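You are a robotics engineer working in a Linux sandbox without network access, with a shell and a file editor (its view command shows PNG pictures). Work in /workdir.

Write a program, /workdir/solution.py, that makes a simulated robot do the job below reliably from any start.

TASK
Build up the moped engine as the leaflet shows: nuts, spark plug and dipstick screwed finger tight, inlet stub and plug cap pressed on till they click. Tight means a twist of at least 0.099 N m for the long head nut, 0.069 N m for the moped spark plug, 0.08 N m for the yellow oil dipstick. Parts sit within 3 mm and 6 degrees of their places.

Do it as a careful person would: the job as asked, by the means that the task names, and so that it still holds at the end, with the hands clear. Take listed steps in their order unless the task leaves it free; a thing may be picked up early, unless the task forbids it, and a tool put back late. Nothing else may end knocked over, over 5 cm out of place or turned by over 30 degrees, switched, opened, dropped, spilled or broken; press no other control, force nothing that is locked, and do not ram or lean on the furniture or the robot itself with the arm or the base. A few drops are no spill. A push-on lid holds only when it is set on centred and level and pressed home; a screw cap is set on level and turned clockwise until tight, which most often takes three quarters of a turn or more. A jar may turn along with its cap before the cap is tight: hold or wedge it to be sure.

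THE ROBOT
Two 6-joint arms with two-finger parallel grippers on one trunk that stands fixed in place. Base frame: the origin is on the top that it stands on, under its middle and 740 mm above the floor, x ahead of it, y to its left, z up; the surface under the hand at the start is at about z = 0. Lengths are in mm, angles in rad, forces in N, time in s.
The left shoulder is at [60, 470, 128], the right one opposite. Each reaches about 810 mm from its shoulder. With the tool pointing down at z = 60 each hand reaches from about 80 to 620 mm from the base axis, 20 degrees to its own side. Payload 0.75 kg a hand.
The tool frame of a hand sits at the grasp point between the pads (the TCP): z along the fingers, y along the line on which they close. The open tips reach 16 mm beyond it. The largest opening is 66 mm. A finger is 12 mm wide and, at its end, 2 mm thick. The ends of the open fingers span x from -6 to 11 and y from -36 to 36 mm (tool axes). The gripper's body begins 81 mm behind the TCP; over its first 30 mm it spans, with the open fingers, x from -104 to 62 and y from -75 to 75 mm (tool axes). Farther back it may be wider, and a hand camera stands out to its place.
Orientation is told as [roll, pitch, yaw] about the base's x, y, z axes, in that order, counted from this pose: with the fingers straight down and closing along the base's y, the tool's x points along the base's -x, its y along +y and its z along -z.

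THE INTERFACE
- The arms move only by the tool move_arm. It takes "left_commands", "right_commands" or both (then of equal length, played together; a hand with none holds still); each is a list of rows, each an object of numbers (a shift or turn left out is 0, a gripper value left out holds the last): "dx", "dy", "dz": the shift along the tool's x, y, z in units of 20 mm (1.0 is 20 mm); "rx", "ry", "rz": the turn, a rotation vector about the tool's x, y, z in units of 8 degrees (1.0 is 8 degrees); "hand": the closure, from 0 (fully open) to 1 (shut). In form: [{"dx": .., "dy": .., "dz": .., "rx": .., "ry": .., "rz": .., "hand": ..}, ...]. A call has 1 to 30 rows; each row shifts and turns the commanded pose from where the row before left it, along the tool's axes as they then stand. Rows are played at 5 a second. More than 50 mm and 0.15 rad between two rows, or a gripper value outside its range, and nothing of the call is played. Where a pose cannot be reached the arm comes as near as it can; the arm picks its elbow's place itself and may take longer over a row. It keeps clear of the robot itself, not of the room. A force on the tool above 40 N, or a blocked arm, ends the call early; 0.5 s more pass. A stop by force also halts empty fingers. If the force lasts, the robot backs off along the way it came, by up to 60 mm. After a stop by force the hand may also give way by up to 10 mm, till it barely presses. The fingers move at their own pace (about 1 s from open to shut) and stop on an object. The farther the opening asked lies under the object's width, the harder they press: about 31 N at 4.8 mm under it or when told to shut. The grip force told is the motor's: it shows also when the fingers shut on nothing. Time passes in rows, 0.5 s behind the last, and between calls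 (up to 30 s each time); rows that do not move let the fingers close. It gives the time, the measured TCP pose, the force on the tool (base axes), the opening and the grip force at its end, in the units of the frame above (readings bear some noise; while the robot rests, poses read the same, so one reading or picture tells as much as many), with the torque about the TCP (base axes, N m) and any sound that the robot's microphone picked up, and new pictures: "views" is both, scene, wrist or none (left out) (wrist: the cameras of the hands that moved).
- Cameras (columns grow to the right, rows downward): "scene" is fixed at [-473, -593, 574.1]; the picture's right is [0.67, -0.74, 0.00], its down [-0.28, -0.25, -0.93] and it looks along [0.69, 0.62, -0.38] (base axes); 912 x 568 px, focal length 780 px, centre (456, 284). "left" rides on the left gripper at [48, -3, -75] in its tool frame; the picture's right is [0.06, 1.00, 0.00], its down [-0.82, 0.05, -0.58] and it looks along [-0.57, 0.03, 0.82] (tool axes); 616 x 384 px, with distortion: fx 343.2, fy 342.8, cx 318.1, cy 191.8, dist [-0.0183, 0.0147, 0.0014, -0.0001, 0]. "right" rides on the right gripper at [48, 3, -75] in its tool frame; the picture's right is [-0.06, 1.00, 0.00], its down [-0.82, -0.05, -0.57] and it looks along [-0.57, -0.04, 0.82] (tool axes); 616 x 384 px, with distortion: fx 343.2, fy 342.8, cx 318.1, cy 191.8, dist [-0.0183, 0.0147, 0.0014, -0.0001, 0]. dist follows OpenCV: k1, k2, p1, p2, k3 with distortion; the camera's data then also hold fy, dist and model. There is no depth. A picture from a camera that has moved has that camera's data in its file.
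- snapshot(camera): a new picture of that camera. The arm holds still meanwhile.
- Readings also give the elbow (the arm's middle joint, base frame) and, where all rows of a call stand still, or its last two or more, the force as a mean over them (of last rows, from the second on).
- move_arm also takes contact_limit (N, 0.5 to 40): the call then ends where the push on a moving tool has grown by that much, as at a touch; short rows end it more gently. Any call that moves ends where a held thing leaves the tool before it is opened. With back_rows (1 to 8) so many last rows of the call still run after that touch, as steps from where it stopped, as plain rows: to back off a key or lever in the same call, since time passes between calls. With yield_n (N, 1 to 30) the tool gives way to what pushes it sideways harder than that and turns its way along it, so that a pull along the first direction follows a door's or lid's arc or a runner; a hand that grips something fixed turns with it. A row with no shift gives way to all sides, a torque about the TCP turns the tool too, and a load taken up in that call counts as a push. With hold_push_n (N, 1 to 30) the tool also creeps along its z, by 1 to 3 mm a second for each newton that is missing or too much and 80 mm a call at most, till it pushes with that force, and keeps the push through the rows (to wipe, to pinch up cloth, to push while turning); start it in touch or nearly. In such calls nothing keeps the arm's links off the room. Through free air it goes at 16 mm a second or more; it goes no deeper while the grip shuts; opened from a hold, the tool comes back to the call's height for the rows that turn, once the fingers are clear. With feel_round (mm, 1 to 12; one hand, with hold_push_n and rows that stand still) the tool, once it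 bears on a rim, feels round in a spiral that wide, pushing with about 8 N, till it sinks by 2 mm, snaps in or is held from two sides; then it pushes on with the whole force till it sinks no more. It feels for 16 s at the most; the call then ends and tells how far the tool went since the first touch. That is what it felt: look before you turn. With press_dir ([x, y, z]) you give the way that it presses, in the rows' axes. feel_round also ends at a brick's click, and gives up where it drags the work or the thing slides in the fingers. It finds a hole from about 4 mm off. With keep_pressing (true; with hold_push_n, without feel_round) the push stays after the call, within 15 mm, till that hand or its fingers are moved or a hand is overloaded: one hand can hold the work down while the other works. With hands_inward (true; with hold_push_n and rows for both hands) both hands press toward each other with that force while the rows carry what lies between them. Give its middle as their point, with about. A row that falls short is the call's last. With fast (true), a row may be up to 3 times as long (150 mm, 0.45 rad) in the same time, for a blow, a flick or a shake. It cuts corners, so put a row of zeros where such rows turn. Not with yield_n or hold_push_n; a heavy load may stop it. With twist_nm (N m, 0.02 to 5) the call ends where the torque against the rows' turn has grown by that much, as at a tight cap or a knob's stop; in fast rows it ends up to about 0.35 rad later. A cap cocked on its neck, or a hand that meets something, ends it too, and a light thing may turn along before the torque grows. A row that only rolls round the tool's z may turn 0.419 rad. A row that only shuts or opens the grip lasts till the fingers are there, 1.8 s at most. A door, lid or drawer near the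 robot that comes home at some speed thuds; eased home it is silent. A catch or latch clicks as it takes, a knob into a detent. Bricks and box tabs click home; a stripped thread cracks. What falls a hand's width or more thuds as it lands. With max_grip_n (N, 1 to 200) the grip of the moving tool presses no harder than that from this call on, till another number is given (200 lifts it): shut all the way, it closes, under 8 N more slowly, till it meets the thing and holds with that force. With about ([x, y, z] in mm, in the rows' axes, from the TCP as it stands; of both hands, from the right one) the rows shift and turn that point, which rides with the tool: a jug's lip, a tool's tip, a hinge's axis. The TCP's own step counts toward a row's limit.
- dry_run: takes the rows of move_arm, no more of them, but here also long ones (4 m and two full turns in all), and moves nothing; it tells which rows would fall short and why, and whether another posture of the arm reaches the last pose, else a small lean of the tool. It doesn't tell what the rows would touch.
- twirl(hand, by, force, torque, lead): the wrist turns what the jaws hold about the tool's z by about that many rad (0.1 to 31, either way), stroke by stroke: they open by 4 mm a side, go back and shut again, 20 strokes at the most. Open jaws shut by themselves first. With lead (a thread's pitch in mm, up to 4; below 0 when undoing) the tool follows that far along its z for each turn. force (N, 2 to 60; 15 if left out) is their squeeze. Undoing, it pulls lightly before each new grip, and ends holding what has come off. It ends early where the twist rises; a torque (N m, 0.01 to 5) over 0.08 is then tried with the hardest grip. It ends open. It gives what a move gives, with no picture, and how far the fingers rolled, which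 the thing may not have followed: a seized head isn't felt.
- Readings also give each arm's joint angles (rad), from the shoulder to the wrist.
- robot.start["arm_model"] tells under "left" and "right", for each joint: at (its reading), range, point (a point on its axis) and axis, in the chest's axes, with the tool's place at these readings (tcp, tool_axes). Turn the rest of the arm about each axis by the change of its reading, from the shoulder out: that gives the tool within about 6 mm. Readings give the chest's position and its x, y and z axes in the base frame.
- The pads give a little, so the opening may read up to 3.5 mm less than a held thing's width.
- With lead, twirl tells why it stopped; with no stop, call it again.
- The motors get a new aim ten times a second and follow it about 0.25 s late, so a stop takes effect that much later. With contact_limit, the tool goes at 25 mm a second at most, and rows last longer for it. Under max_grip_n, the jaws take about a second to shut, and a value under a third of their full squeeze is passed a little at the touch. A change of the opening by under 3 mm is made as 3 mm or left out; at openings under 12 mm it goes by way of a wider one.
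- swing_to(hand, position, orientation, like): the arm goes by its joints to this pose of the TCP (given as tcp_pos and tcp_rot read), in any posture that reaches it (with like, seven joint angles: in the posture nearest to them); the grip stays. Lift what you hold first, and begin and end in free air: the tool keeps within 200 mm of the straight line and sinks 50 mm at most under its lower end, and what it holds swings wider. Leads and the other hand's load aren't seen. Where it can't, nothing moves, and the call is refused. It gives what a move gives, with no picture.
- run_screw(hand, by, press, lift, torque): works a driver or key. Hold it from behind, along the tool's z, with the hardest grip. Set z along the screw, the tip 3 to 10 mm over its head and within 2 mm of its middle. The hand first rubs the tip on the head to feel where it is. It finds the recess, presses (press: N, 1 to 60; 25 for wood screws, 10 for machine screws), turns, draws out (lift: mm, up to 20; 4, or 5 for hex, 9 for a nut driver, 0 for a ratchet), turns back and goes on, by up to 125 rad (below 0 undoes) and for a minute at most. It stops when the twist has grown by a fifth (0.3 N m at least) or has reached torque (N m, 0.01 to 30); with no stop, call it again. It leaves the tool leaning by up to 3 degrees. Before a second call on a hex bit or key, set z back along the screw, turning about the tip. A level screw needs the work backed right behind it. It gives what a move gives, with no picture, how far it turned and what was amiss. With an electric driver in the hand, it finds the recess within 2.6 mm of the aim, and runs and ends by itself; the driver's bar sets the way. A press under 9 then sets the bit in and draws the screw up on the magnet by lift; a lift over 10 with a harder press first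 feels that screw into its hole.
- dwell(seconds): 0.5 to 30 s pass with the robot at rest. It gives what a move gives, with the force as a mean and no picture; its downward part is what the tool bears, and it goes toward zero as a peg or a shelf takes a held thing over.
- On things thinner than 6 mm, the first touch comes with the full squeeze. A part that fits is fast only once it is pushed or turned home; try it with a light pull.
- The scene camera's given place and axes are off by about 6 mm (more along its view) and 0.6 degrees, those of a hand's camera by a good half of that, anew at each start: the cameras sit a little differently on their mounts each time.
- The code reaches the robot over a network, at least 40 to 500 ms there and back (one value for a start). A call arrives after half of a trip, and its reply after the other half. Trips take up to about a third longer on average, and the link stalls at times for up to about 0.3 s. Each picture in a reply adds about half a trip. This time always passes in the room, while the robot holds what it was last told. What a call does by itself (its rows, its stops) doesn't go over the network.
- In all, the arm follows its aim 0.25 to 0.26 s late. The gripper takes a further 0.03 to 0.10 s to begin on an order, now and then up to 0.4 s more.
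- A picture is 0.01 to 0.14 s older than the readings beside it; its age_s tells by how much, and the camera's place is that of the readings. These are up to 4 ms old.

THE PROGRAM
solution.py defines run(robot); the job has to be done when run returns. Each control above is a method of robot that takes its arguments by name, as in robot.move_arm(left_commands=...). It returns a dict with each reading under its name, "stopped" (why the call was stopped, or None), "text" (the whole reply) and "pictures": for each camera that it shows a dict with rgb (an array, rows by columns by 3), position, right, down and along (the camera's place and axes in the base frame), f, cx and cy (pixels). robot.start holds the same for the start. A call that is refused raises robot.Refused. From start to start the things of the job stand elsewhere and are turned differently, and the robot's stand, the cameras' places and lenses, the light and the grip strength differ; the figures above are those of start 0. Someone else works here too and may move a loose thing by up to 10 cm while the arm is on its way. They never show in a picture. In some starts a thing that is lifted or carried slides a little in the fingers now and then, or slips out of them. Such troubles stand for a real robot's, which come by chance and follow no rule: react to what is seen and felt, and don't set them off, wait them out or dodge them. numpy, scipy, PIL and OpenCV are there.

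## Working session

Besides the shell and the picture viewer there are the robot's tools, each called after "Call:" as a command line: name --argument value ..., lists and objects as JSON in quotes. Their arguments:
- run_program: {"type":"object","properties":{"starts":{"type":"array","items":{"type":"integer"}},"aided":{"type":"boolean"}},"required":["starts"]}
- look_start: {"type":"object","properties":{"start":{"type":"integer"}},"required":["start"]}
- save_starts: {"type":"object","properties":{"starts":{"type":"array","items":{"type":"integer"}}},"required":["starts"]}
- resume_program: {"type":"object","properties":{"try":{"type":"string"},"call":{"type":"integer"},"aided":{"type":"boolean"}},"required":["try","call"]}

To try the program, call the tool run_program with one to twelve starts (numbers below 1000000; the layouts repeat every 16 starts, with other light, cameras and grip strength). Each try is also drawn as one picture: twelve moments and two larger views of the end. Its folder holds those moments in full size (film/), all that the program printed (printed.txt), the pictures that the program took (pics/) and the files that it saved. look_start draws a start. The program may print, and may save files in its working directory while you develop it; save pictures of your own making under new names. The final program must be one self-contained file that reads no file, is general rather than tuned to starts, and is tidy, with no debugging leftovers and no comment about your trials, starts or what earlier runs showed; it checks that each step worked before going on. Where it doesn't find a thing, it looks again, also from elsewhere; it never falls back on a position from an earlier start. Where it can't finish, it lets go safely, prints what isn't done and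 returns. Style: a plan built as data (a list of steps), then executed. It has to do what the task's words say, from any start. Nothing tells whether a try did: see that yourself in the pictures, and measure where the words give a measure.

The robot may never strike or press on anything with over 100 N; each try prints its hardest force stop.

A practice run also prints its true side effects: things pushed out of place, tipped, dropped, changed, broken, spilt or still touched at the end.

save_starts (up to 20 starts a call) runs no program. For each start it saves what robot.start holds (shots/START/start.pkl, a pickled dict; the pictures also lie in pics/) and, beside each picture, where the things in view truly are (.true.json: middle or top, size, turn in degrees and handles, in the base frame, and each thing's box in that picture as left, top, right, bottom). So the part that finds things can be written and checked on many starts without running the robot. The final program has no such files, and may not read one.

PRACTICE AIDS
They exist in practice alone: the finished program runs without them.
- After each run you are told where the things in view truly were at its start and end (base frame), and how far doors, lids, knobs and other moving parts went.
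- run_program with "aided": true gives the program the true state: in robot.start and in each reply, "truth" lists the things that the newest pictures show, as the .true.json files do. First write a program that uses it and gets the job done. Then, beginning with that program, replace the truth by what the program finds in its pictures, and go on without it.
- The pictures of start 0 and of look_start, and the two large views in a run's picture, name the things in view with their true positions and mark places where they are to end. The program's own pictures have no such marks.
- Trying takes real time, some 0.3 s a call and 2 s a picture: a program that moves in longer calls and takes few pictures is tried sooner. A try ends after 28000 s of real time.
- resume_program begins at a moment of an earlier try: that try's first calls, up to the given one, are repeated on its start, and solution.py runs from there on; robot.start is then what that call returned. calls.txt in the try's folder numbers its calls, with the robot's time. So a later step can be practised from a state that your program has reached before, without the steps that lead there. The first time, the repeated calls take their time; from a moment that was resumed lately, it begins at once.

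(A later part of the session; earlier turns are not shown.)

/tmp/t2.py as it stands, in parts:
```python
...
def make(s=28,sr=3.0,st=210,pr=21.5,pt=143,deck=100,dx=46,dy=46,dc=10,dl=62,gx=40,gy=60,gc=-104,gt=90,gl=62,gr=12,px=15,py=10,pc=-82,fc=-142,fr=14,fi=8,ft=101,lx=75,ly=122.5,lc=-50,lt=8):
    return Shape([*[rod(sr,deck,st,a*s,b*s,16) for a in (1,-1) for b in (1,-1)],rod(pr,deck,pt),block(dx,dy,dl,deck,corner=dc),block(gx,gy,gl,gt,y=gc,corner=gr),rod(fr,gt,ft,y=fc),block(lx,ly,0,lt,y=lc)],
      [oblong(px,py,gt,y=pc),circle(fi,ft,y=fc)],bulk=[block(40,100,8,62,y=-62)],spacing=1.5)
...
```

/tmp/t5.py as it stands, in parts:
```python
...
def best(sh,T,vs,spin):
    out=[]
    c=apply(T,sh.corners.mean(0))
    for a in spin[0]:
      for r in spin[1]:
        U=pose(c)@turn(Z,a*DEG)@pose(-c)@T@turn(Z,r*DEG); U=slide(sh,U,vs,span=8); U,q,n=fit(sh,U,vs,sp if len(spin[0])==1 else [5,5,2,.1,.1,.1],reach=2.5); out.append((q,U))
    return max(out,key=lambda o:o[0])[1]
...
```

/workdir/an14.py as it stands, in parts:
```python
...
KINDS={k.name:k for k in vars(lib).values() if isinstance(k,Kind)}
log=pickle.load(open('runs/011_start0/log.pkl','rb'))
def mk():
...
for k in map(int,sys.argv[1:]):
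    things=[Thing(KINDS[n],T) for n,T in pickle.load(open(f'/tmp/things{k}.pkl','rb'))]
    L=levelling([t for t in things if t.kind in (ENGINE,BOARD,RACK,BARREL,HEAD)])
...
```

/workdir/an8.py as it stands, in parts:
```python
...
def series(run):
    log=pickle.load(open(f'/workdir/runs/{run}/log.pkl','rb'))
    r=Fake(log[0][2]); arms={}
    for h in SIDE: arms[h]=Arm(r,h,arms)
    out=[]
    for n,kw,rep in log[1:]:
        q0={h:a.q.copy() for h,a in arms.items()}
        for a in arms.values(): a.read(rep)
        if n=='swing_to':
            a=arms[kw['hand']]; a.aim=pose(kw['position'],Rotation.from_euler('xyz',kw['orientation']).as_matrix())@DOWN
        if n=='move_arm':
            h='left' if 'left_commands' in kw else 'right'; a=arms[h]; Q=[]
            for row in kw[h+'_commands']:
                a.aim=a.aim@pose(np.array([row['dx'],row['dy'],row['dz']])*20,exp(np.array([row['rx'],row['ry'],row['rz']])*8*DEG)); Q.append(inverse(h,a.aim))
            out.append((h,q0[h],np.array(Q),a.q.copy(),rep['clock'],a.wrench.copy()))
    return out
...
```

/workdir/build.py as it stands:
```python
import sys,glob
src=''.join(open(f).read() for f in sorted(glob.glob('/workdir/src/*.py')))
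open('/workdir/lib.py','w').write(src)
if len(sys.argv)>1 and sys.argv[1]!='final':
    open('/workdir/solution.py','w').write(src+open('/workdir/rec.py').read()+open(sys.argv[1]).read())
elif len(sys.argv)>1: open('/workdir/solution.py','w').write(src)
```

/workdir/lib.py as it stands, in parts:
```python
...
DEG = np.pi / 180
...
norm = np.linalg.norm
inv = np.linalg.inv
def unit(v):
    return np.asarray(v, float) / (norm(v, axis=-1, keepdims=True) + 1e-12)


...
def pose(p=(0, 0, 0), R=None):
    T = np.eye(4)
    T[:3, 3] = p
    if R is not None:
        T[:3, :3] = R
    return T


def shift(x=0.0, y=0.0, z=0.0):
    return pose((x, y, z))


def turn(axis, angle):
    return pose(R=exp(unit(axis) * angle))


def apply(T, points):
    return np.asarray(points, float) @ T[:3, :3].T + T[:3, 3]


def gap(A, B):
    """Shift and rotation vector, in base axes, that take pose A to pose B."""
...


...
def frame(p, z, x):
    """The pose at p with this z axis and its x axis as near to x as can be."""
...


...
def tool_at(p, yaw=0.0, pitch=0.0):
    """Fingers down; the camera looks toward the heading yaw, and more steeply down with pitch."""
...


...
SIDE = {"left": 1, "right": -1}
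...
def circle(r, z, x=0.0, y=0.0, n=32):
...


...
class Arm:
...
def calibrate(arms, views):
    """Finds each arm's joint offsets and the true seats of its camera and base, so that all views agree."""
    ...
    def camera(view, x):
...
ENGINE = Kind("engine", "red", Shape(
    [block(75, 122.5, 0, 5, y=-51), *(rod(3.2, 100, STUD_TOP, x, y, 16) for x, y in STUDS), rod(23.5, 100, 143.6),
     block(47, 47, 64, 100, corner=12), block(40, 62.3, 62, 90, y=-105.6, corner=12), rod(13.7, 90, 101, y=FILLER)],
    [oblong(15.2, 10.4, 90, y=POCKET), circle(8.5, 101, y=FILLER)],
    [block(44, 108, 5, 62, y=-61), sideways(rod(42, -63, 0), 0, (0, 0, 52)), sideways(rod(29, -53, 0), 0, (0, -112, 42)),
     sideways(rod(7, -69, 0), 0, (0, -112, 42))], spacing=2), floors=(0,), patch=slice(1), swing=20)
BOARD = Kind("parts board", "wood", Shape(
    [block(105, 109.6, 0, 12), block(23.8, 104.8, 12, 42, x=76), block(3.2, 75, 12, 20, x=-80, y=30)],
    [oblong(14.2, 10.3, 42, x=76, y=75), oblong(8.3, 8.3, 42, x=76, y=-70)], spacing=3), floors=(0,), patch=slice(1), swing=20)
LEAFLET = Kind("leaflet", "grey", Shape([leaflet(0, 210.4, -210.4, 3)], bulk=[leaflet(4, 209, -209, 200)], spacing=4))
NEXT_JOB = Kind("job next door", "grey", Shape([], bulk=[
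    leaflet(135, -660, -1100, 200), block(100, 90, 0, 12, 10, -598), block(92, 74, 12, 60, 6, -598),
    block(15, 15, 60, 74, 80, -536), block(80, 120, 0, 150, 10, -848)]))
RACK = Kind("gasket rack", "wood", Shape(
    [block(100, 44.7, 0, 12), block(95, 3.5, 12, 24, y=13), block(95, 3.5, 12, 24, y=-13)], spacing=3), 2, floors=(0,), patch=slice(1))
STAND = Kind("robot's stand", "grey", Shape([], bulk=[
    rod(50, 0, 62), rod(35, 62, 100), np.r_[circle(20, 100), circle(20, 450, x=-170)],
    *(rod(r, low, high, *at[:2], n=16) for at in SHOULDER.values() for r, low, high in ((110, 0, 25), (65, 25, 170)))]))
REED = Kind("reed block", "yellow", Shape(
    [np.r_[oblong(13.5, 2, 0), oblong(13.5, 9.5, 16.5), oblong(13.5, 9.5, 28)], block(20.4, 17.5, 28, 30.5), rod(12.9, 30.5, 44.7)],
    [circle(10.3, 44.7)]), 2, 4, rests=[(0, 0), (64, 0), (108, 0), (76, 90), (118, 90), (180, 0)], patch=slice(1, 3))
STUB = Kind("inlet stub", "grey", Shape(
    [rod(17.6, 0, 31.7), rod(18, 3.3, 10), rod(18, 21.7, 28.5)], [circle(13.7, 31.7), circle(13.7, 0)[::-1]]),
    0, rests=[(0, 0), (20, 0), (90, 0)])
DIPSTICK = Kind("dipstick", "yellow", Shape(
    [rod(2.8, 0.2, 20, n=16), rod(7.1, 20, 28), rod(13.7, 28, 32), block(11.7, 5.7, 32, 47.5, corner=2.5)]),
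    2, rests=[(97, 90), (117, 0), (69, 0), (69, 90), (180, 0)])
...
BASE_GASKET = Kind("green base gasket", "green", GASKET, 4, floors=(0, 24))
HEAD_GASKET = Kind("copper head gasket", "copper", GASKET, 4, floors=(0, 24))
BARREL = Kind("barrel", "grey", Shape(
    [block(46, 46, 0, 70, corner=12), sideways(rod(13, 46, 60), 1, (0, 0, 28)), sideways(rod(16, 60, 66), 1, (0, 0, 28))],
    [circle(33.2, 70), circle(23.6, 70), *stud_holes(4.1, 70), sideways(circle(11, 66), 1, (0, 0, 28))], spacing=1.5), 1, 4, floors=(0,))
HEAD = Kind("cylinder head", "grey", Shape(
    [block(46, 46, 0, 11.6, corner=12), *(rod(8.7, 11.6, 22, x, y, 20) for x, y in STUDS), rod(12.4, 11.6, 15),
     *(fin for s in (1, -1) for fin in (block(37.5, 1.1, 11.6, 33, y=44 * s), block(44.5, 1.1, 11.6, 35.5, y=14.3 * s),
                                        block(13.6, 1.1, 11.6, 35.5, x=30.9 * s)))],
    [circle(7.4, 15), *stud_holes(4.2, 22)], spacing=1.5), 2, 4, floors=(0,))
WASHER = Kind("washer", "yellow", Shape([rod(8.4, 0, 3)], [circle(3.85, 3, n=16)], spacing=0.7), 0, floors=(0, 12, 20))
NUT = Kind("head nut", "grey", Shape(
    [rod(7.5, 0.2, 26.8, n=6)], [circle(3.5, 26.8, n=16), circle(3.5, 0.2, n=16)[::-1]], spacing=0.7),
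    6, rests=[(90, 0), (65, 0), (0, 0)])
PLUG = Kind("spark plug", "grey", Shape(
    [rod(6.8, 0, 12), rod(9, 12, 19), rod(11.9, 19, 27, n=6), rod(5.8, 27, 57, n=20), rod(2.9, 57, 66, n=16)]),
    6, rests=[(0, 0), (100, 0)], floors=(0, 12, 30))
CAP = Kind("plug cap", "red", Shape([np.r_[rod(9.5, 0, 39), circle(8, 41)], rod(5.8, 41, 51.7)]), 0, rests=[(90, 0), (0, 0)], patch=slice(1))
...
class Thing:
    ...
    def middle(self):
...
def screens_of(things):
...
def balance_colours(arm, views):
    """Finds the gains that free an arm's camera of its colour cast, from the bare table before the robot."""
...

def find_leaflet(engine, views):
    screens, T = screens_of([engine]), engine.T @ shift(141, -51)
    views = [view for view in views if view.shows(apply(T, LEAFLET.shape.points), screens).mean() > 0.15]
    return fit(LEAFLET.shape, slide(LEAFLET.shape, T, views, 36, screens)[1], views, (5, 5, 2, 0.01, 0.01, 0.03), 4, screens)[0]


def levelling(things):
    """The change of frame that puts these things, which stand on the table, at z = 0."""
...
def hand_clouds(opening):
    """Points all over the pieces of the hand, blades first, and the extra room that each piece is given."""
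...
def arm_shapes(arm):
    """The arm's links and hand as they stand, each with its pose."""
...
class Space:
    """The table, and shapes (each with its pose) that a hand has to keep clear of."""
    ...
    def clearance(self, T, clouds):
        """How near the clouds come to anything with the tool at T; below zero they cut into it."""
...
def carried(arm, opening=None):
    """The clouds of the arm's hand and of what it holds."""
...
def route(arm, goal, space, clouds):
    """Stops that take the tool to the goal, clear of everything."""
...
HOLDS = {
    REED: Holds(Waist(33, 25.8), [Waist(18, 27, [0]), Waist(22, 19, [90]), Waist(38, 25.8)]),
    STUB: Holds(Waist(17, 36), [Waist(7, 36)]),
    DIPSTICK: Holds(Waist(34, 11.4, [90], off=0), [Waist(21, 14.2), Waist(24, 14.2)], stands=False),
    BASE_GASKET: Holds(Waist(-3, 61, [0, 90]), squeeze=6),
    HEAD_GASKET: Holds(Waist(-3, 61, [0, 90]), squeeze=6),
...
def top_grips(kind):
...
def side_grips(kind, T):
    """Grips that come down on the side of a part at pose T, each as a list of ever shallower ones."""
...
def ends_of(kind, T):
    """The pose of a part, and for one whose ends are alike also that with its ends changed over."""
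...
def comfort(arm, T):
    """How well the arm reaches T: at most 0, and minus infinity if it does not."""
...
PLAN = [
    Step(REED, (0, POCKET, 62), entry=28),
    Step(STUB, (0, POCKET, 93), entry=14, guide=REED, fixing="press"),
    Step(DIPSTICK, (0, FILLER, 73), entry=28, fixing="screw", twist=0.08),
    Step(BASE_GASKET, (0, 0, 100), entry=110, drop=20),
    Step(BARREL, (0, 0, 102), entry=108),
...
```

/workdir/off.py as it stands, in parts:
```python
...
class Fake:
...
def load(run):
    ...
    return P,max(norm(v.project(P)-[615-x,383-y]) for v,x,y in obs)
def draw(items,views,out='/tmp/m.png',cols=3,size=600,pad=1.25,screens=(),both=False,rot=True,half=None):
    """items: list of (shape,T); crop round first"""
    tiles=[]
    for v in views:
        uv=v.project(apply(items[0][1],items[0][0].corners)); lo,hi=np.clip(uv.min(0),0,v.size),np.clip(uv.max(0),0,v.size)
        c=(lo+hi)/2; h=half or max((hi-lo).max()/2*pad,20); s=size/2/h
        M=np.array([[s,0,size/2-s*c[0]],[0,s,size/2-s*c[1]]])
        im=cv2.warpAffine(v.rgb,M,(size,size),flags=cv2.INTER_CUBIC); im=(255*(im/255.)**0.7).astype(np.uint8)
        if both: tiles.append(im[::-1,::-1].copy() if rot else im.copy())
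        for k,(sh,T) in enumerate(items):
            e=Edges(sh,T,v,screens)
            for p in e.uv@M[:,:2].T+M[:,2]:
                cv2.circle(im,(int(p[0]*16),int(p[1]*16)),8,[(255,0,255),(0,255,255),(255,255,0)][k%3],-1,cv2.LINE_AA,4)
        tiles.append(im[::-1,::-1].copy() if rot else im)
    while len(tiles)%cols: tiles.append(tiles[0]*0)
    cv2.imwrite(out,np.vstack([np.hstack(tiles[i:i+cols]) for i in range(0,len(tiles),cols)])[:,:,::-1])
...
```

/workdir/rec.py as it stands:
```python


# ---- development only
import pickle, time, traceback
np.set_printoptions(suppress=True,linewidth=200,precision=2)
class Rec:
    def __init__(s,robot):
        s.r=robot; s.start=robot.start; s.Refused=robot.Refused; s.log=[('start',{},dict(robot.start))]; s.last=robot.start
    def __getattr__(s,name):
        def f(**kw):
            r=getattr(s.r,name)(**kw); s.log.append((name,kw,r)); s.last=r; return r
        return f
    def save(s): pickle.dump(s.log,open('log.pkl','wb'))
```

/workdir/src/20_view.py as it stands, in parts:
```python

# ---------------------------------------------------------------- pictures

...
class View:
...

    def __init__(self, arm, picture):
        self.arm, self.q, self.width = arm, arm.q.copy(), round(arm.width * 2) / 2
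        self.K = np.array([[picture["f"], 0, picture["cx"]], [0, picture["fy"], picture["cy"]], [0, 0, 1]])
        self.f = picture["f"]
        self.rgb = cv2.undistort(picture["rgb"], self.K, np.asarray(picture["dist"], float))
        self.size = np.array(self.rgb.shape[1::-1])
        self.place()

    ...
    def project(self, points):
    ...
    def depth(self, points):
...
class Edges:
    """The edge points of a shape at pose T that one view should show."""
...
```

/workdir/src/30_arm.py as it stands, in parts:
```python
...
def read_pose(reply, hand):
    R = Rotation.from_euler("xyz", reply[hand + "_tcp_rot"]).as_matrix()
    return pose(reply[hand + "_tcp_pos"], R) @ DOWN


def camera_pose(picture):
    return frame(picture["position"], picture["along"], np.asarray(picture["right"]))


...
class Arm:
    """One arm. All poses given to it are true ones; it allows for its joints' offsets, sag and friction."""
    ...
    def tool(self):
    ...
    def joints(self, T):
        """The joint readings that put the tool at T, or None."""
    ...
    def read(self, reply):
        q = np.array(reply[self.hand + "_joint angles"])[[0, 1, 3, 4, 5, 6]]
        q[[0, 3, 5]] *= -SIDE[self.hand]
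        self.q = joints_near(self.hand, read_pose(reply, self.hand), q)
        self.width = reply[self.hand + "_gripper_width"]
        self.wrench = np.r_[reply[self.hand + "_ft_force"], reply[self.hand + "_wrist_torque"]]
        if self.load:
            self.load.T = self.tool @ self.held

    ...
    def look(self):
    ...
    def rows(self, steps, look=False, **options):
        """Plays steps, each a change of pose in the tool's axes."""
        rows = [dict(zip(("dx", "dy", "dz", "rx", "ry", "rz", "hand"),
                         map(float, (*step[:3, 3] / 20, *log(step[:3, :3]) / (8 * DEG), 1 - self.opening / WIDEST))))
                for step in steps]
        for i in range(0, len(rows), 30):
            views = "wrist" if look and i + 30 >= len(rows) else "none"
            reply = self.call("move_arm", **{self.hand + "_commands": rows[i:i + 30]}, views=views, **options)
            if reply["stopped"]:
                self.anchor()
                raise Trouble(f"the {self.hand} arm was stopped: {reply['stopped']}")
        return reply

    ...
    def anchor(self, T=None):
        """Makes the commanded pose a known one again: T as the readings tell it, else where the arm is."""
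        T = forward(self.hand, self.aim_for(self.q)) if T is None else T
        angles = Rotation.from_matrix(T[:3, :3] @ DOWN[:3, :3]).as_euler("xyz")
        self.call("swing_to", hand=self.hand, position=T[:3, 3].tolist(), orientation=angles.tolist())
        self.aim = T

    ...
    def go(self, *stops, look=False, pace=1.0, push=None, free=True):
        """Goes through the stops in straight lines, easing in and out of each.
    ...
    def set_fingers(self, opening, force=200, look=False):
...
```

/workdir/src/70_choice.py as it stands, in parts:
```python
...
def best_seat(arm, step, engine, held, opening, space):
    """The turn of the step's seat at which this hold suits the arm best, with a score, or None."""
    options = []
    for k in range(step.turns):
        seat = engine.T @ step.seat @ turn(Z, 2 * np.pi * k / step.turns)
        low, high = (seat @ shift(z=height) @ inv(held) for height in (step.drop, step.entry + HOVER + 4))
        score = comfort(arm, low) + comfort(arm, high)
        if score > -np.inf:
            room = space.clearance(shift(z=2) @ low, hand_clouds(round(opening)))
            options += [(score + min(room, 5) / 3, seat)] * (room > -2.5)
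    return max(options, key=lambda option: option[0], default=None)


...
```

```bash
cd /workdir && python3 - <<'E'
p='/workdir/src/70_choice.py'; s=open(p).read()
s=s.replace('''            options += [(score + min(room, 5) / 3, seat)] * (room > -2.5)
''','''            if room > -2.5:
                options.append((score + min(room, 5) / 3, seat))
''')
open(p,'w').write(s)
E
python3 build.py; export OMP_NUM_THREADS=1 OPENBLAS_NUM_THREADS=1; (python3 an14.py 0 1 2 3 4 5 6 7 > /tmp/o1 2>&1 &  python3 an14.py 8 9 10 11 12 13 14 15 > /tmp/o2 2>&1; wait); cat /tmp/o1 /tmp/o2
```

```text
0 5s bloc:Lt(r-0.0) stub:RtPLt dips:Rs16d7H gask:Lt barr:Lt gask:Lt head:Lt wash:RtLt wash:RtLt wash:RtLt wash:RtLt nut:!no hand can get at the head nut nut:Rs4d3H nut:Rs5d6H nut:Rs6d4H plug:RtPLt cap:Rs1d9H
1 8s bloc:Rt stub:Rt dips:Rs2d7PLs15d6H gask:Lt barr:Lt gask:Lt head:Lt wash:RtLt wash:RtLt wash:RtLt wash:RtLt nut:Rs4d6H nut:Rs16d6H nut:Rs2d7H nut:Rs2d7H plug:RtPLt cap:!no hand can get at the plug cap
2 4s bloc:Rt stub:Rt dips:!no hand can get at the dipstick gask:Lt barr:Lt gask:Lt head:Lt wash:RtLt wash:RtLt wash:RtLt wash:RtLt nut:Rs17d4(r2.4)H nut:Rs4d4H nut:Rs12d6H nut:Rs15d4H plug:RtPLt cap:!no hand can get at the plug cap
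3 4s bloc:Lt stub:Rt dips:Ls15d6H gask:Lt barr:Lt gask:Lt head:Lt wash:RtLt wash:RtLt wash:RtLt wash:RtLt nut:Rs2d6H nut:Rs1d4H nut:Rs1d4H nut:Rs2d4H plug:RtPLt cap:Rs0d7H
4 5s bloc:Rt stub:Rt dips:!no hand can get at the dipstick gask:Lt barr:Lt gask:Lt head:Lt wash:RtLt wash:RtLt wash:RtLt wash:RtLt nut:Rs10d4(r2.8)H nut:Rs2d6H nut:!no hand can get at the head nut nut:Rs1d7H plug:RtPLt cap:Rs14d7H
5 5s bloc:RtPLt stub:Lt dips:Rs16d7H gask:Lt barr:Lt gask:Lt head:Lt wash:RtLt wash:RtLt wash:RtLt wash:RtLt nut:Rs0d4H nut:Rs12d6(r2.8)H nut:!no hand can get at the head nut nut:!no hand can get at the head nut plug:RtPLt cap:Rs1d9H
6 5s bloc:Rt stub:Rt dips:Rs22d7(r2.9)PLs15d6H gask:Lt barr:Lt gask:Lt head:Lt wash:RtLt wash:RtLt wash:RtLt wash:RtLt nut:Rs22d7H nut:!no hand can get at the head nut nut:Rs18d3H nut:Rs3d6H plug:RtPLt cap:Rs1d7H
7 5s bloc:!no hand can get at the reed block stub:RtPLt dips:Rs17d6H gask:Lt barr:Lt gask:Lt head:Lt wash:Lt wash:RtLt wash:RtLt wash:RtLt nut:Ls1d4PRs0d6H nut:Rs0d4H nut:Rs28d3H nut:Rs14d4H plug:RtPLt cap:Rs0d7H
8 5s bloc:!no hand can get at the reed block stub:Rt dips:!no hand can get at the dipstick gask:Lt barr:Lt gask:Lt head:Lt wash:RtLt wash:RtLt wash:RtLt wash:RtLt nut:Rs3d6H nut:!no hand can get at the head nut nut:Rs8d6H nut:Rs3d6H plug:RtPLt cap:!no hand can get at the plug cap
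9 7s bloc:Ls19d6PLs15d9PRs15d3(r2.3)H stub:Lt dips:Rs15d7H gask:Lt barr:Lt gask:Lt head:Lt wash:RtLt wash:RtLt wash:RtLt wash:Lt nut:!no hand can get at the head nut nut:Rs13d4(r3.0)H nut:Rs1d4H nut:Rs2d6H plug:RtPLt cap:Rs15d6(r2.5)H
10 5s bloc:Rt stub:Rt dips:Rs19d7PLs15d6H gask:Lt barr:Lt gask:Lt head:Lt wash:RtLt wash:RtLt wash:RtLt wash:RtLt nut:Rs11d4H nut:Rs0d4H nut:Rs15d3H nut:Rs1d6H plug:RtPLt cap:!no hand can get at the plug cap
11 5s bloc:Rt stub:Rt dips:Rs16d7PLs15d7H gask:Lt barr:Lt gask:Lt head:Lt wash:RtLt wash:RtLt wash:RtLt wash:RtLt nut:Rs5d6H nut:Rs18d4H nut:Rs1d6H nut:Rs3d6H plug:RtPLt cap:Rs0d9H
12 6s bloc:Ls13d4PRs1d4H stub:RtPLt dips:Rs15d6H gask:Lt barr:Lt gask:Lt head:Lt wash:RtLt wash:RtLt wash:Lt wash:Lt nut:!no hand can get at the head nut nut:!no hand can get at the head nut nut:Rs16d4H nut:Rs6d4H plug:RtPLt cap:Rs2d9H
13 5s bloc:Rt stub:Rt dips:Rs15d7PLs15d6H gask:Lt barr:Lt gask:Lt head:Lt wash:RtLt wash:RtLt wash:RtLt wash:RtLt nut:Rs11d7H nut:Rs0d6H nut:Rs2d6(r2.9)H nut:Rs14d6H plug:RtPLt cap:Rs19d4H
14 5s bloc:RtPLt stub:RtPLt dips:!no hand can get at the dipstick gask:Lt barr:Lt gask:Lt head:Lt wash:Lt wash:RtLt wash:RtLt wash:Lt nut:!no hand can get at the head nut nut:Rs0d6H nut:Rs2d4H nut:Rs12d4H plug:RtPLt cap:Rs14d6(r1.8)H
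15 4s bloc:RtPLt stub:RtPLt dips:!no hand can get at the dipstick gask:Lt barr:Lt gask:Lt head:Lt wash:RtLt wash:RtLt wash:RtLt wash:RtLt nut:Rs15d4H nut:Rs2d4H nut:Rs2d6H nut:Rs1d6H plug:RtPLt cap:Rs2d7H
```

```bash
cd /workdir && cat > an15.py <<'E'
from off import *
import sys,time
KINDS={k.name:k for k in vars(lib).values() if isinstance(k,Kind)}
log=pickle.load(open('runs/011_start0/log.pkl','rb'))
arms={}
for h in SIDE: arms[h]=Arm(Fake(log[0][2]),h,arms)
cases=[(0,NUT,0),(1,CAP,0),(2,DIPSTICK,0),(2,CAP,0),(4,DIPSTICK,0),(4,NUT,2),(5,NUT,2),(5,NUT,3),(6,NUT,1),(7,REED,0),(8,REED,0),(8,DIPSTICK,0),(8,NUT,1),(8,CAP,0),(9,NUT,0),(10,CAP,0),(12,NUT,0),(12,NUT,1),(14,DIPSTICK,0),(14,NUT,0),(15,DIPSTICK,0)]
tiles=[]
for k,kind,i in cases:
    things=[Thing(KINDS[n],T) for n,T in pickle.load(open(f'/tmp/things{k}.pkl','rb'))]
    L=levelling([t for t in things if t.kind in (ENGINE,BOARD,RACK,BARREL,HEAD)])
    for t in things[1:]: t.T=L@t.T
    part=[t for t in things if t.kind is kind][i]; others=[t for t in things if t is not part]; space=Space(screens_of(others))
    res=[]
    for T in ends_of(kind,part.T):
        for grips in [[g] for g in top_grips(kind)]+list(side_grips(kind,T)):
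            g=grips[-1]; tool=T@g.T
            if tool[2,2]>-0.6: continue
            reach=''.join(h[0] for h,a in arms.items() if a.joints(tool) is not None and a.joints(tool@shift(z=-32)) is not None)
            res.append((space.clearance(tool,hand_clouds(round(g.width+4))),reach,tool,g))
    res.sort(key=lambda r:-r[0]); s=f'{k} {kind.name} {part.middle.round()} ax{part.T[:3,2].round(1)} '
    for r in [res[0]]+[r for r in res if r[1]][:1]:
        lim=min((Space(screens_of([t]),table=False).clearance(r[2],[c]),t.kind.name,j) for t in others for j,c in enumerate(hand_clouds(round(r[3].width+4))))
        s+=f'| c{r[0]:.1f} reach:{r[1]} ap{r[2][:3,2].round(1)} {lim[1]}/{lim[2]} {lim[0]:.1f} '
    print(s)
    # top view
    im=np.full((300,300,3),255,np.uint8); c=part.middle
    for t,sol in sorted(((t,apply(t.T,s_)) for t in things for s_ in t.kind.shape.solids),key=lambda a:a[1][:,2].max() if a[0] is not part else 999):
        uv=np.c_[150-(sol[:,1]-c[1])*1.8,150-(sol[:,0]-c[0])*1.8]; h=cv2.convexHull(uv.astype(np.int32)); v=int(220-min(sol[:,2].max(),110)*1.5)
        cv2.fillConvexPoly(im,h,(0,0,255) if t is part else (200,255,200) if t.kind is LEAFLET else (v,v,v)); cv2.polylines(im,[h],True,0)
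    cv2.putText(im,f'{k} {kind.name}',(3,15),0,.5,(255,0,0)); tiles.append(im)
while len(tiles)%6: tiles.append(tiles[0]*0)
cv2.imwrite('/tmp/m.png',np.vstack([np.hstack(tiles[i:i+6]) for i in range(0,len(tiles),6)]))
E
python3 an15.py
```

```text
0 head nut [352. -61.   7.] ax[ 0.6 -0.8  0.1] | c1.7 reach:r ap[ 0. -0. -1.] engine/3 1.7 | c1.7 reach:r ap[ 0. -0. -1.] engine/3 1.7 
1 plug cap [ 402. -106.    8.] ax[-1.   0.3  0. ] | c-4.1 reach:r ap[ 0.2 -0.3 -0.9] leaflet/6 -4.1 | c-4.1 reach:r ap[ 0.2 -0.3 -0.9] leaflet/6 -4.1 
2 dipstick [ 341. -280.   26.] ax[-0.4 -0.9  0. ] | c4.8 reach:r ap[ 0.5  0.5 -0.7] parts board/1 4.8 | c4.8 reach:r ap[ 0.5  0.5 -0.7] parts board/1 4.8 
2 plug cap [ 373. -137.   10.] ax[-1.   0.1  0. ] | c-1.7 reach:r ap[ 0.2 -0.3 -0.9] parts board/1 -1.7 | c-1.7 reach:r ap[ 0.2 -0.3 -0.9] parts board/1 -1.7 
4 dipstick [309. -98.  15.] ax[-0.8 -0.6  0. ] | c5.5 reach: ap[ 0.3  0.5 -0.8] parts board/0 5.5 | c-0.4 reach:r ap[ 0.6  0.4 -0.7] engine/2 -0.4 
4 head nut [407.  12.   7.] ax[ 0.7 -0.7  0. ] | c-1.8 reach:l ap[ 0. -0. -1.] leaflet/6 -1.8 | c-1.8 reach:l ap[ 0. -0. -1.] leaflet/6 -1.8 
5 head nut [397.  40.   6.] ax[-0.3  0.9 -0. ] | c-0.8 reach:l ap[ 0. -0. -1.] engine/2 -0.8 | c-0.8 reach:l ap[ 0. -0. -1.] engine/2 -0.8 
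5 head nut [ 348. -167.   18.] ax[-0. -1. -0.] | c-0.4 reach:r ap[ 0.3  0.  -1. ] spark plug/2 -0.4 | c-0.4 reach:r ap[ 0.3  0.  -1. ] spark plug/2 -0.4 
6 head nut [318. -93.   6.] ax[-0.9 -0.4 -0. ] | c-1.9 reach: ap[ 0.4  0.4 -0.8] engine/3 -1.8 | c-3.1 reach:r ap[ 0.   0.6 -0.8] parts board/2 0.9 
7 reed block [384. 146.  21.] ax[0. 0. 1.] | c7.1 reach:l ap[-0. -0. -1.] engine/3 7.1 | c7.1 reach:l ap[-0. -0. -1.] engine/3 7.1 
8 reed block [387.  42.  22.] ax[ 0. -0.  1.] | c7.5 reach:l ap[-0.  0. -1.] leaflet/6 7.5 | c7.5 reach:l ap[-0.  0. -1.] leaflet/6 7.5 
8 dipstick [394. -64.  15.] ax[1.  0.1 0. ] | c11.5 reach:r ap[ 0.  0. -1.] engine/4 11.7 | c11.5 reach:r ap[ 0.  0. -1.] engine/4 11.7 
8 head nut [406. -14.   7.] ax[ 0.9 -0.4  0.1] | c1.9 reach:r ap[-0.2  0.1 -1. ] leaflet/5 6.1 | c1.9 reach:r ap[-0.2  0.1 -1. ] leaflet/5 6.1 
8 plug cap [ 426. -324.   10.] ax[-0.  1.  0.] | c0.3 reach:r ap[-0.3  0.  -1. ] parts board/0 0.3 | c0.3 reach:r ap[-0.3  0.  -1. ] parts board/0 0.3 
9 head nut [336.   5.   6.] ax[-1.  -0.1 -0. ] | c-1.6 reach:l ap[-0.4 -0.3 -0.9] engine/1 2.8 | c-1.6 reach:l ap[-0.4 -0.3 -0.9] engine/1 2.8 
10 plug cap [405. -45.   8.] ax[-0.9  0.4 -0. ] | c5.4 reach:r ap[ 0. -0. -1.] engine/6 6.0 | c5.4 reach:r ap[ 0. -0. -1.] engine/6 6.0 
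12 head nut [374. 257.  11.] ax[-0.8 -0.6  0.3] | c1.1 reach:l ap[-0.3 -0.5 -0.8] engine/1 1.1 | c1.1 reach:l ap[-0.3 -0.5 -0.8] engine/1 1.1 
12 head nut [393. 205.   7.] ax[0.8 0.6 0. ] | c-4.1 reach:l ap[-0.2 -0.1 -1. ] engine/6 -4.1 | c-4.1 reach:l ap[-0.2 -0.1 -1. ] engine/6 -4.1 
14 dipstick [362.  23.  22.] ax[0.8 0.6 0. ] | c-1.7 reach: ap[-0.5 -0.1 -0.8] leaflet/4 -1.7 | c-4.4 reach:l ap[-0.5 -0.6 -0.7] engine/3 -4.4 
14 head nut [359. 126.  14.] ax[-0.9  0.5 -0.1] | c-0.1 reach: ap[-0.5  0.5 -0.7] dipstick/2 -0.1 | c-4.1 reach:l ap[-0.4  0.2 -0.9] engine/6 -4.1 
15 dipstick [359. -32.  23.] ax[0.4 0.9 0. ] | c0.9 reach: ap[ 0.5  0.6 -0.7] engine/2 0.9 | c-1.6 reach:r ap[-0.3  0.5 -0.8] parts board/3 -1.6 
```

View /tmp/m.png

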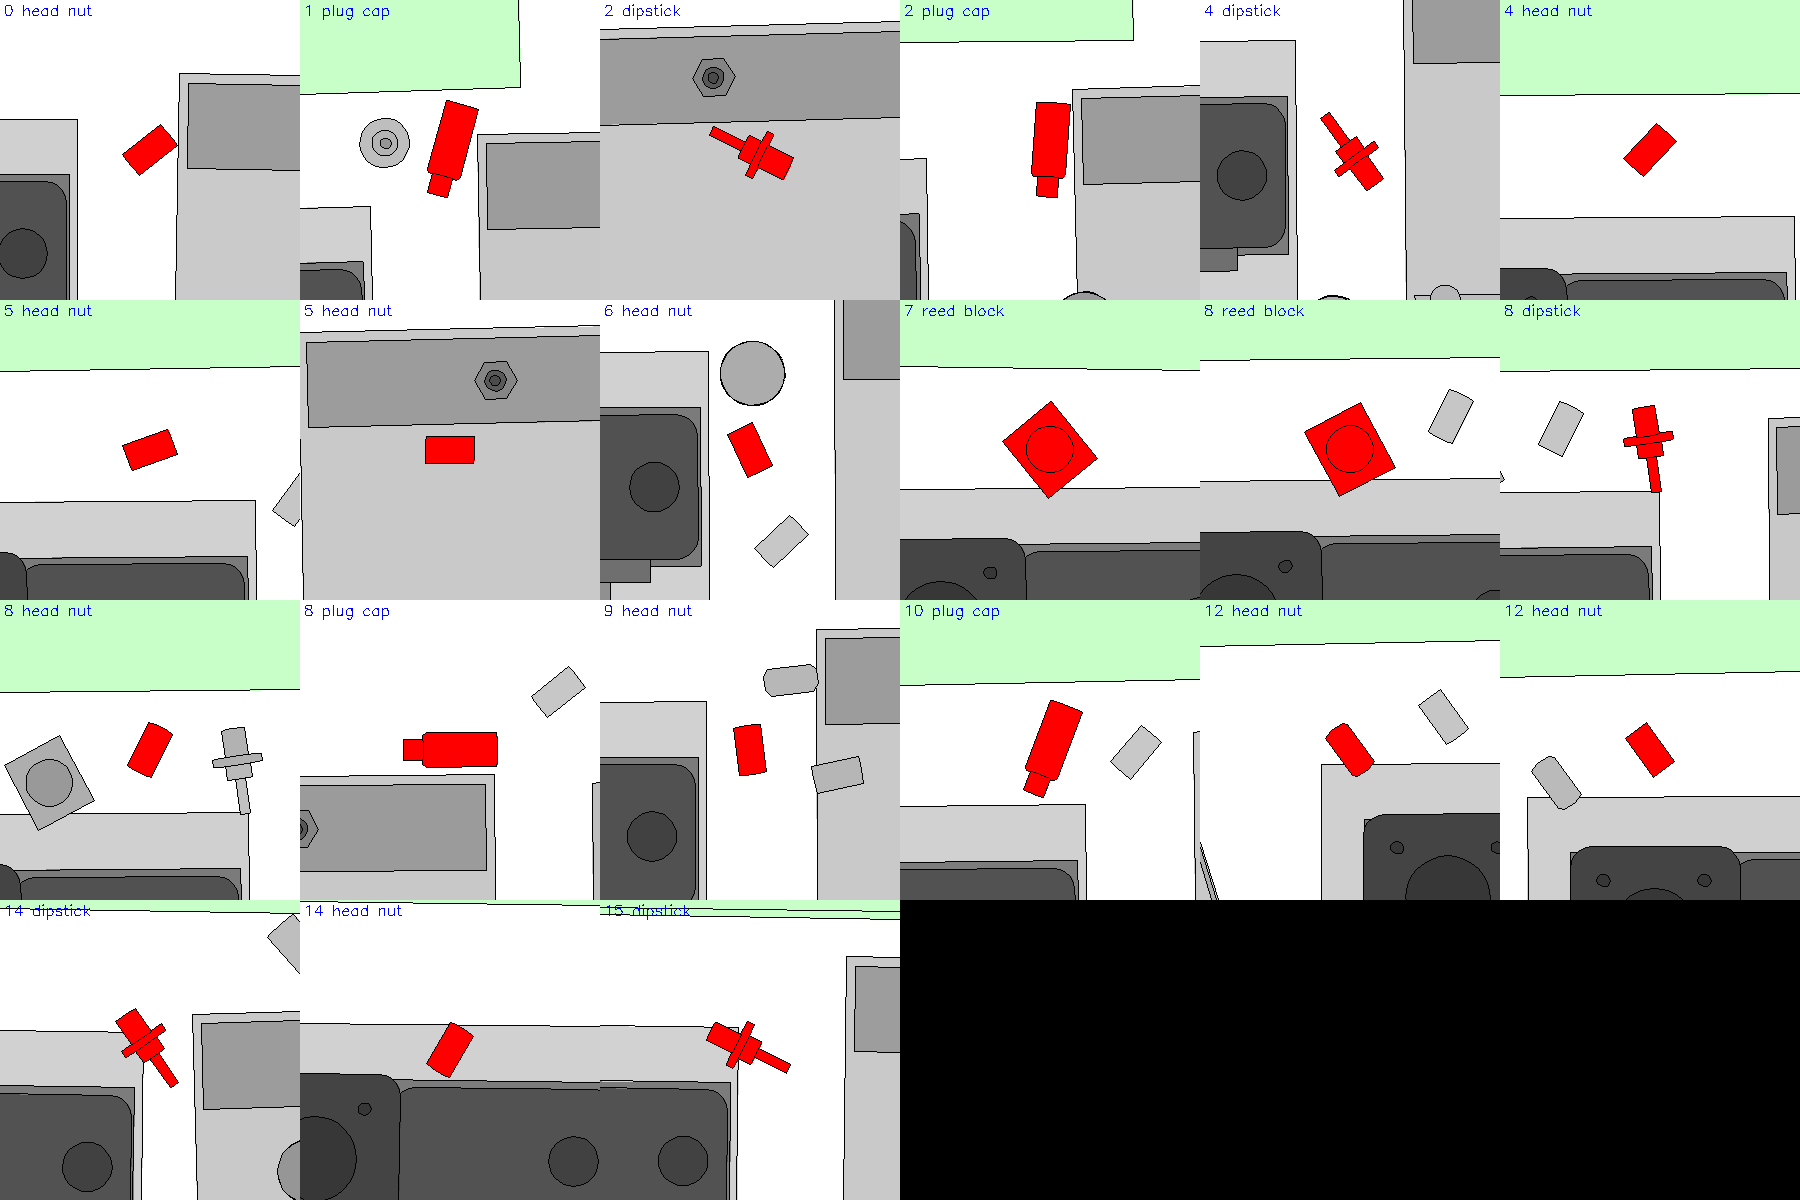

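```bash
cd /workdir
cat > src/75_bench.py <<'E'


# --------------------------------------------------------------- the bench

# Where each hand looks from at first: x, y, z, and yaw and pitch in degrees.
SURVEY = {
    "left": [(250, 480, 260, 0, 20), (330, 350, 280, -40, -15), (380, 300, 270, -70, 15), (250, 300, 270, 0, 20),
             (140, 320, 250, -50, 15), (130, 200, 260, 0, 25), (140, 130, 250, -65, 20), (250, 130, 280, 0, 20),
             (350, 150, 275, -35, 8), (250, 100, 290, 20, -20), (300, 200, 280, 50, -5), (350, 250, 275, -80, 0)],
    "right": [(250, -330, 250, 0, 20), (420, -300, 230, 0, 20), (330, -250, 260, 50, -15), (380, -180, 255, 60, 10),
              (350, -140, 260, 25, 10), (250, -120, 270, 0, 20), (140, -130, 250, 65, 20), (130, -170, 260, 0, 25),
              (140, -320, 250, 50, 15), (250, -100, 290, 10, -20), (300, -200, 260, 90, 0), (330, -200, 260, -50, -5)]}
LOOSE = [BARREL, HEAD, BASE_GASKET, HEAD_GASKET, CAP, DIPSTICK, REED, STUB, PLUG, WASHER, NUT]
CREDIBLE = 0.3


class Bench:
    """The two arms, and what is known of the things before them."""

    def __init__(self, robot):
        self.arms = {}
        for hand in SIDE:
            self.arms[hand] = Arm(robot, hand, self.arms)
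        self.things = [Thing(STAND, np.eye(4))]
        self.engine = None

    def add(self, kind, T):
        self.things.append(Thing(kind, T))
        return self.things[-1]

    def others(self, *without):
        return [thing for thing in self.things if thing not in without]

    def screens(self, arm, *without):
        """What can hide a thing from the arm's camera."""
        return screens_of(self.others(*without)) + arm_shapes(arm.other)

    def space(self, arm, *without):
        """What the arm has to keep clear of."""
        return Space(self.screens(arm, arm.load, *without))

    def travel(self, arm, goal, look=False):
        arm.go(*route(arm, goal, self.space(arm), carried(arm)), look=look)

    def retire(self, arm):
        if norm(gap(arm.tool, arm.home)[:3]) > 30:
            self.travel(arm, arm.home)

    def survey(self):
        """Looks over the whole bench, calibrates the arms by that, and finds the things."""
        views = []
        for arm in self.arms.values():
            arm.anchor(arm.home)
        for hand, arm in self.arms.items():
            for x, y, z, yaw, pitch in SURVEY[hand]:
                arm.go(tool_at((x, y, z), yaw * DEG, pitch * DEG), look=True)
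                views.append(arm.view)
            arm.go(arm.home)
        calibrate(self.arms, views)
        for arm in self.arms.values():
            balance_colours(arm, views)
        self.engine = self.add(ENGINE, find(ENGINE, views, self.things)[0].T)
        self.engine.mounted = True
        self.add(NEXT_JOB, self.engine.T)
        self.add(LEAFLET, find_leaflet(self.engine, views))
        for kind in [BOARD, RACK] + LOOSE:
            count = max(1, sum(step.kind is kind for step in PLAN))
            for sighting in find(kind, views, self.things, places=2 * count + 3)[:count]:
                if sighting.merit > 0.8 * CREDIBLE:
                    self.add(kind, sighting.T)
        level = levelling([thing for thing in self.things if thing.kind in (ENGINE, BOARD, RACK, BARREL, HEAD)])
        for arm in self.arms.values():
            arm.base = level @ arm.base
        for thing in self.things[1:]:
            thing.T = level @ thing.T
E
cat > rec.py <<'E'


# ---- development only
import pickle, time, traceback, os, sys
np.set_printoptions(suppress=True,linewidth=200,precision=2)
class Rec:
    def __init__(s,robot,n=0):
        s.r=robot; s.start=robot.start; s.Refused=robot.Refused; s.last=robot.start; s.n=n; s.f=open('log.txt','w'); s.small=open('log.pkl','wb')
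    def __getattr__(s,name):
        def f(**kw):
            s.n+=1
            r=getattr(s.r,name)(**kw); s.last=r
            pickle.dump((s.n,name,kw,{k:v for k,v in r.items() if k!='pictures'}),s.small); s.small.flush()
            std=('clock','left_','right_','chest','left joints','right joints')
            extra=[l for l in r['text'].split('\n') if l.strip() and not l.startswith(std)]
            h='left' if 'left_commands' in kw or kw.get('hand')=='left' or kw.get('camera')=='left' else 'right'
            opts={k:v for k,v in kw.items() if not k.endswith('commands') and k not in('position','orientation')}
            print(s.n,r['clock'],name,h,len(kw.get(h+'_commands',())),opts,r[h+'_tcp_pos'],r[h+'_ft_force'],r[h+'_wrist_torque'],r[h+'_gripper_width'],r[h+'_gripper_force'],r['stopped'] or '',*extra,file=s.f,flush=True)
            return r
        return f
REC=None
def note(*a):
    if REC: print('  #',*a,file=REC.f,flush=True)
def shared():
    d={'K'+k.name:k for k in globals().values() if isinstance(k,Kind)}
    for k,h in HOLDS.items():
        for i,w in enumerate([h.top,*h.sides]): d[f'W{k.name}{i}']=w
    d.update({'S'+k.name:k.shape for k in list(d.values()) if isinstance(k,Kind)})
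    d.update({f'P{i}':p for i,p in enumerate(PLAN)})
    d['robot']=REC
    return d
def dump(obj,path):
    ids={id(v):k for k,v in shared().items() if v is not None}
    class P(pickle.Pickler):
        def persistent_id(s,o): return ids.get(id(o))
        def reducer_override(s,o):
            if isinstance(o,type) and o.__module__==Arm.__module__ and o.__name__ in globals(): return eval,("__import__('builtins')._G['%s']"%o.__name__,)
            return NotImplemented
    with open(path,'wb') as f: P(f).dump(obj)
def undump(path):
    import builtins; builtins._G=globals(); d=shared()
    class U(pickle.Unpickler):
        def persistent_load(s,k): return d.get(k)
    return U(open(path,'rb')).load()
def checkpoint(bench,tag):
    os.makedirs('ck',exist_ok=True); dump(bench,f'ck/{REC.n}.pkl'); note('checkpoint',REC.n,tag)
    with open('ck/list.txt','a') as f: print(REC.n,tag,file=f)
def overlay(view,items,centre,half,size=240,text=''):
    uv=view.project(centre); sc=size/2/max(half*view.f/max(view.depth(centre),20),25)
    M=np.array([[sc,0,size/2-sc*uv[0]],[0,sc,size/2-sc*uv[1]]]); im=(255*(cv2.warpAffine(view.rgb,M,(size,size),flags=cv2.INTER_CUBIC)/255.)**.7).astype(np.uint8)
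    for shape,T,screens,col in items:
        for p in Edges(shape,T,view,screens).uv[::2]@M[:,:2].T+M[:,2]: cv2.circle(im,(int(p[0]*16),int(p[1]*16)),6,col,-1,cv2.LINE_AA,4)
    im=im[::-1,::-1].copy(); cv2.putText(im,text,(2,12),0,.42,(0,255,0)); return im
_fit,_find,_busy,_count=fit,find,[0],[0]
def shot(shape,T,views,screens,text,extra=None):
    os.makedirs('dbg',exist_ok=True); _count[0]+=1
    pts=apply(T,shape.points); c=(pts.min(0)+pts.max(0))/2; half=np.ptp(shape.points,axis=0).max()*0.62+6
    ims=[overlay(v,[(shape,T,screens,(255,0,255))],c,half,text=f'{REC.n} {text}' if i==0 else '') for i,v in enumerate(views[-3:])]
    if ims: cv2.imwrite(f'dbg/{REC.n:04d}_{_count[0]:03d}.jpg',np.hstack(ims)[:,:,::-1])
    if extra and os.path.exists('/workdir/KEEP'): dump(extra,f'dbg/{REC.n:04d}_{_count[0]:03d}.pkl')
def fit(shape,T,views,spread,reach=4.0,screens=(),axes=np.eye(3),pivot=None):
    r=_fit(shape,T,views,spread,reach,screens,axes,pivot)
    who=sys._getframe(1).f_code.co_name
    if REC and not _busy[0] and who not in('find_leaflet','<genexpr>','<listcomp>','__init__'):
        p=pose(shape.middle if pivot is None else pivot); d=gap(T@p,r[0]@p)
        note('fit',who,'moved',d[:3].round(1),(d[3:]/DEG).round(1),f'q{r[1]:.2f} n{r[2]:.0f}'); shot(shape,r[0],views,screens,f'{who} {r[1]:.2f}',(shape,T,views,spread,reach,screens,axes,pivot))
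    return r
def find(*a,**k):
    _busy[0]+=1
    try: return _find(*a,**k)
    finally: _busy[0]-=1
def begin(robot,make):
    """the bench, fresh or from the checkpoint named in /workdir/RESUME"""
    global REC
    if robot.start['clock']>0.5:
        path=open('/workdir/RESUME').read().strip(); REC=Rec(robot,int(os.path.basename(path)[:-4])); bench=undump(path)
        for a in bench.arms.values(): a.read(robot.start)
        return bench,True
    REC=Rec(robot); return make(REC),False
E
cat > exp/e4.py <<'E'
def run(robot):
    b,resumed=begin(robot,Bench)
    if not resumed: b.survey(); checkpoint(b,'survey')
    L,R=b.arms['left'],b.arms['right']
    views=[]
    z=unit((0.2,0.72,-0.66)); p=np.array([200,-20,190.])
    side=unit(np.cross(z,np.cross(Z,z)))   # up-ish, across the right tool
    eye=p-55*z+side*230
    C=frame(eye,-side,np.cross(z,side)); best=None
    for r in np.radians(range(0,360,90)):
        T=C@turn(Z,r)@inv(L.mount); c=comfort(L,T)
        if best is None or c>best[0]: best=c,T
    print(best)
    b.travel(R,frame(p,z,side)); b.travel(L,best[1])
    for op in (20,66):
        R.set_fingers(op)
        for r in (0,45,90,135,180,-90):
            T=frame(p,z,side)@turn(Z,r*DEG)
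            if R.joints(T) is None: print('no',r); continue
            R.go(T); L.look(); views.append((L.view,R.tool,R.width))
    dump(views,'hand.pkl')
E
python3 build.py exp/e4.py && python3 -c "import solution"
```

```text
(no output)
```

Call:
run_program --starts '[1]'

```text
start 1: the program crashed; ended at 166 s after 38 calls; force stops 0; side effects: none; picture: runs/013_start1/film.png
truly, at the start (base frame, mm): green base gasket middle [349.0, 432.0, 25.0], turned -84.0 degrees; cylinder barrel middle [150.0, 224.0, 35.0], turned 47.0 degrees; copper head gasket middle [458.0, 443.0, 25.0], turned -84.0 degrees; cylinder head middle [324.0, 265.0, 18.0], turned -65.0 degrees; thick head washer middle [225.0, -152.0, 22.0], turned -90.0 degrees; thick head washer middle [225.0, -192.0, 22.0], turned -90.0 degrees; thick head washer middle [225.0, -232.0, 22.0], turned -90.0 degrees; thick head washer middle [225.0, -272.0, 22.0], turned -90.0 degrees; reed valve block middle [134.0, -90.0, 23.0], turned 28.0 degrees; long head nut middle [146.0, 121.0, 7.0], turned 104.0 degrees; long head nut middle [125.0, 57.0, 7.0], turned 137.0 degrees; long head nut middle [315.0, -317.0, 19.0], turned 85.0 degrees; long head nut middle [154.0, -13.0, 7.0], turned -129.0 degrees; black inlet stub middle [172.0, -244.0, 16.0], turned -81.0 degrees; yellow oil dipstick middle [406.0, -79.0, 24.0], turned -9.0 degrees; moped spark plug middle [381.0, -240.0, 64.0], turned -90.0 degrees
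truly, at the end (base frame, mm): green base gasket middle [349.0, 432.0, 25.0], turned -84.0 degrees; cylinder barrel middle [150.0, 224.0, 35.0], turned 47.0 degrees; copper head gasket middle [458.0, 443.0, 25.0], turned -84.0 degrees; cylinder head middle [324.0, 265.0, 18.0], turned -65.0 degrees; thick head washer middle [225.0, -152.0, 22.0], turned -90.0 degrees; thick head washer middle [225.0, -192.0, 22.0], turned -90.0 degrees; thick head washer middle [225.0, -232.0, 22.0], turned -90.0 degrees; thick head washer middle [225.0, -272.0, 22.0], turned -90.0 degrees; reed valve block middle [134.0, -90.0, 23.0], turned 28.0 degrees; long head nut middle [146.0, 121.0, 7.0], turned 104.0 degrees; long head nut middle [125.0, 57.0, 7.0], turned 137.0 degrees; long head nut middle [315.0, -317.0, 19.0], turned 85.0 degrees; black inlet stub middle [172.0, -244.0, 16.0], turned -81.0 degrees; yellow oil dipstick middle [406.0, -79.0, 24.0], turned -9.0 degrees; moped spark plug middle [381.0, -240.0, 64.0], turned -90.0 degrees; red plug cap middle [401.0, -115.0, 10.0], turned -107.0 degrees
(np.float64(-0.214151449151175), array([[  0.87,  -0.25,   0.41, 218.31],
       [  0.11,  -0.73,  -0.67,  28.89],
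       [  0.47,   0.63,  -0.61, 334.73],
       [  0.  ,   0.  ,   0.  ,   1.  ]]))
no 0
Traceback (most recent call last):
  File "solution.py", line 1524, in run
    R.go(T); L.look(); views.append((L.view,R.tool,R.width))
             ~~~~~~^^
  File "solution.py", line 543, in look
    self.call("snapshot", camera=self.hand)
    ~~~~~~~~~^^^^^^^^^^^^^^^^^^^^^^^^^^^^^^
  File "solution.py", line 526, in call
    reply = getattr(self.robot, name)(**arguments)
  File "solution.py", line 1443, in f
    print(s.n,r['clock'],name,h,len(kw.get(h+'_commands',())),opts,r[h+'_tcp_pos'],r[h+'_ft_force'],r[h+'_wrist_torque'],r[h+'_gripper_width'],r[h+'_gripper_force'],r['stopped'] or '',*extra,file=s.f,flush=True)
              ~^^^^^^^^^
KeyError: 'clock'
```

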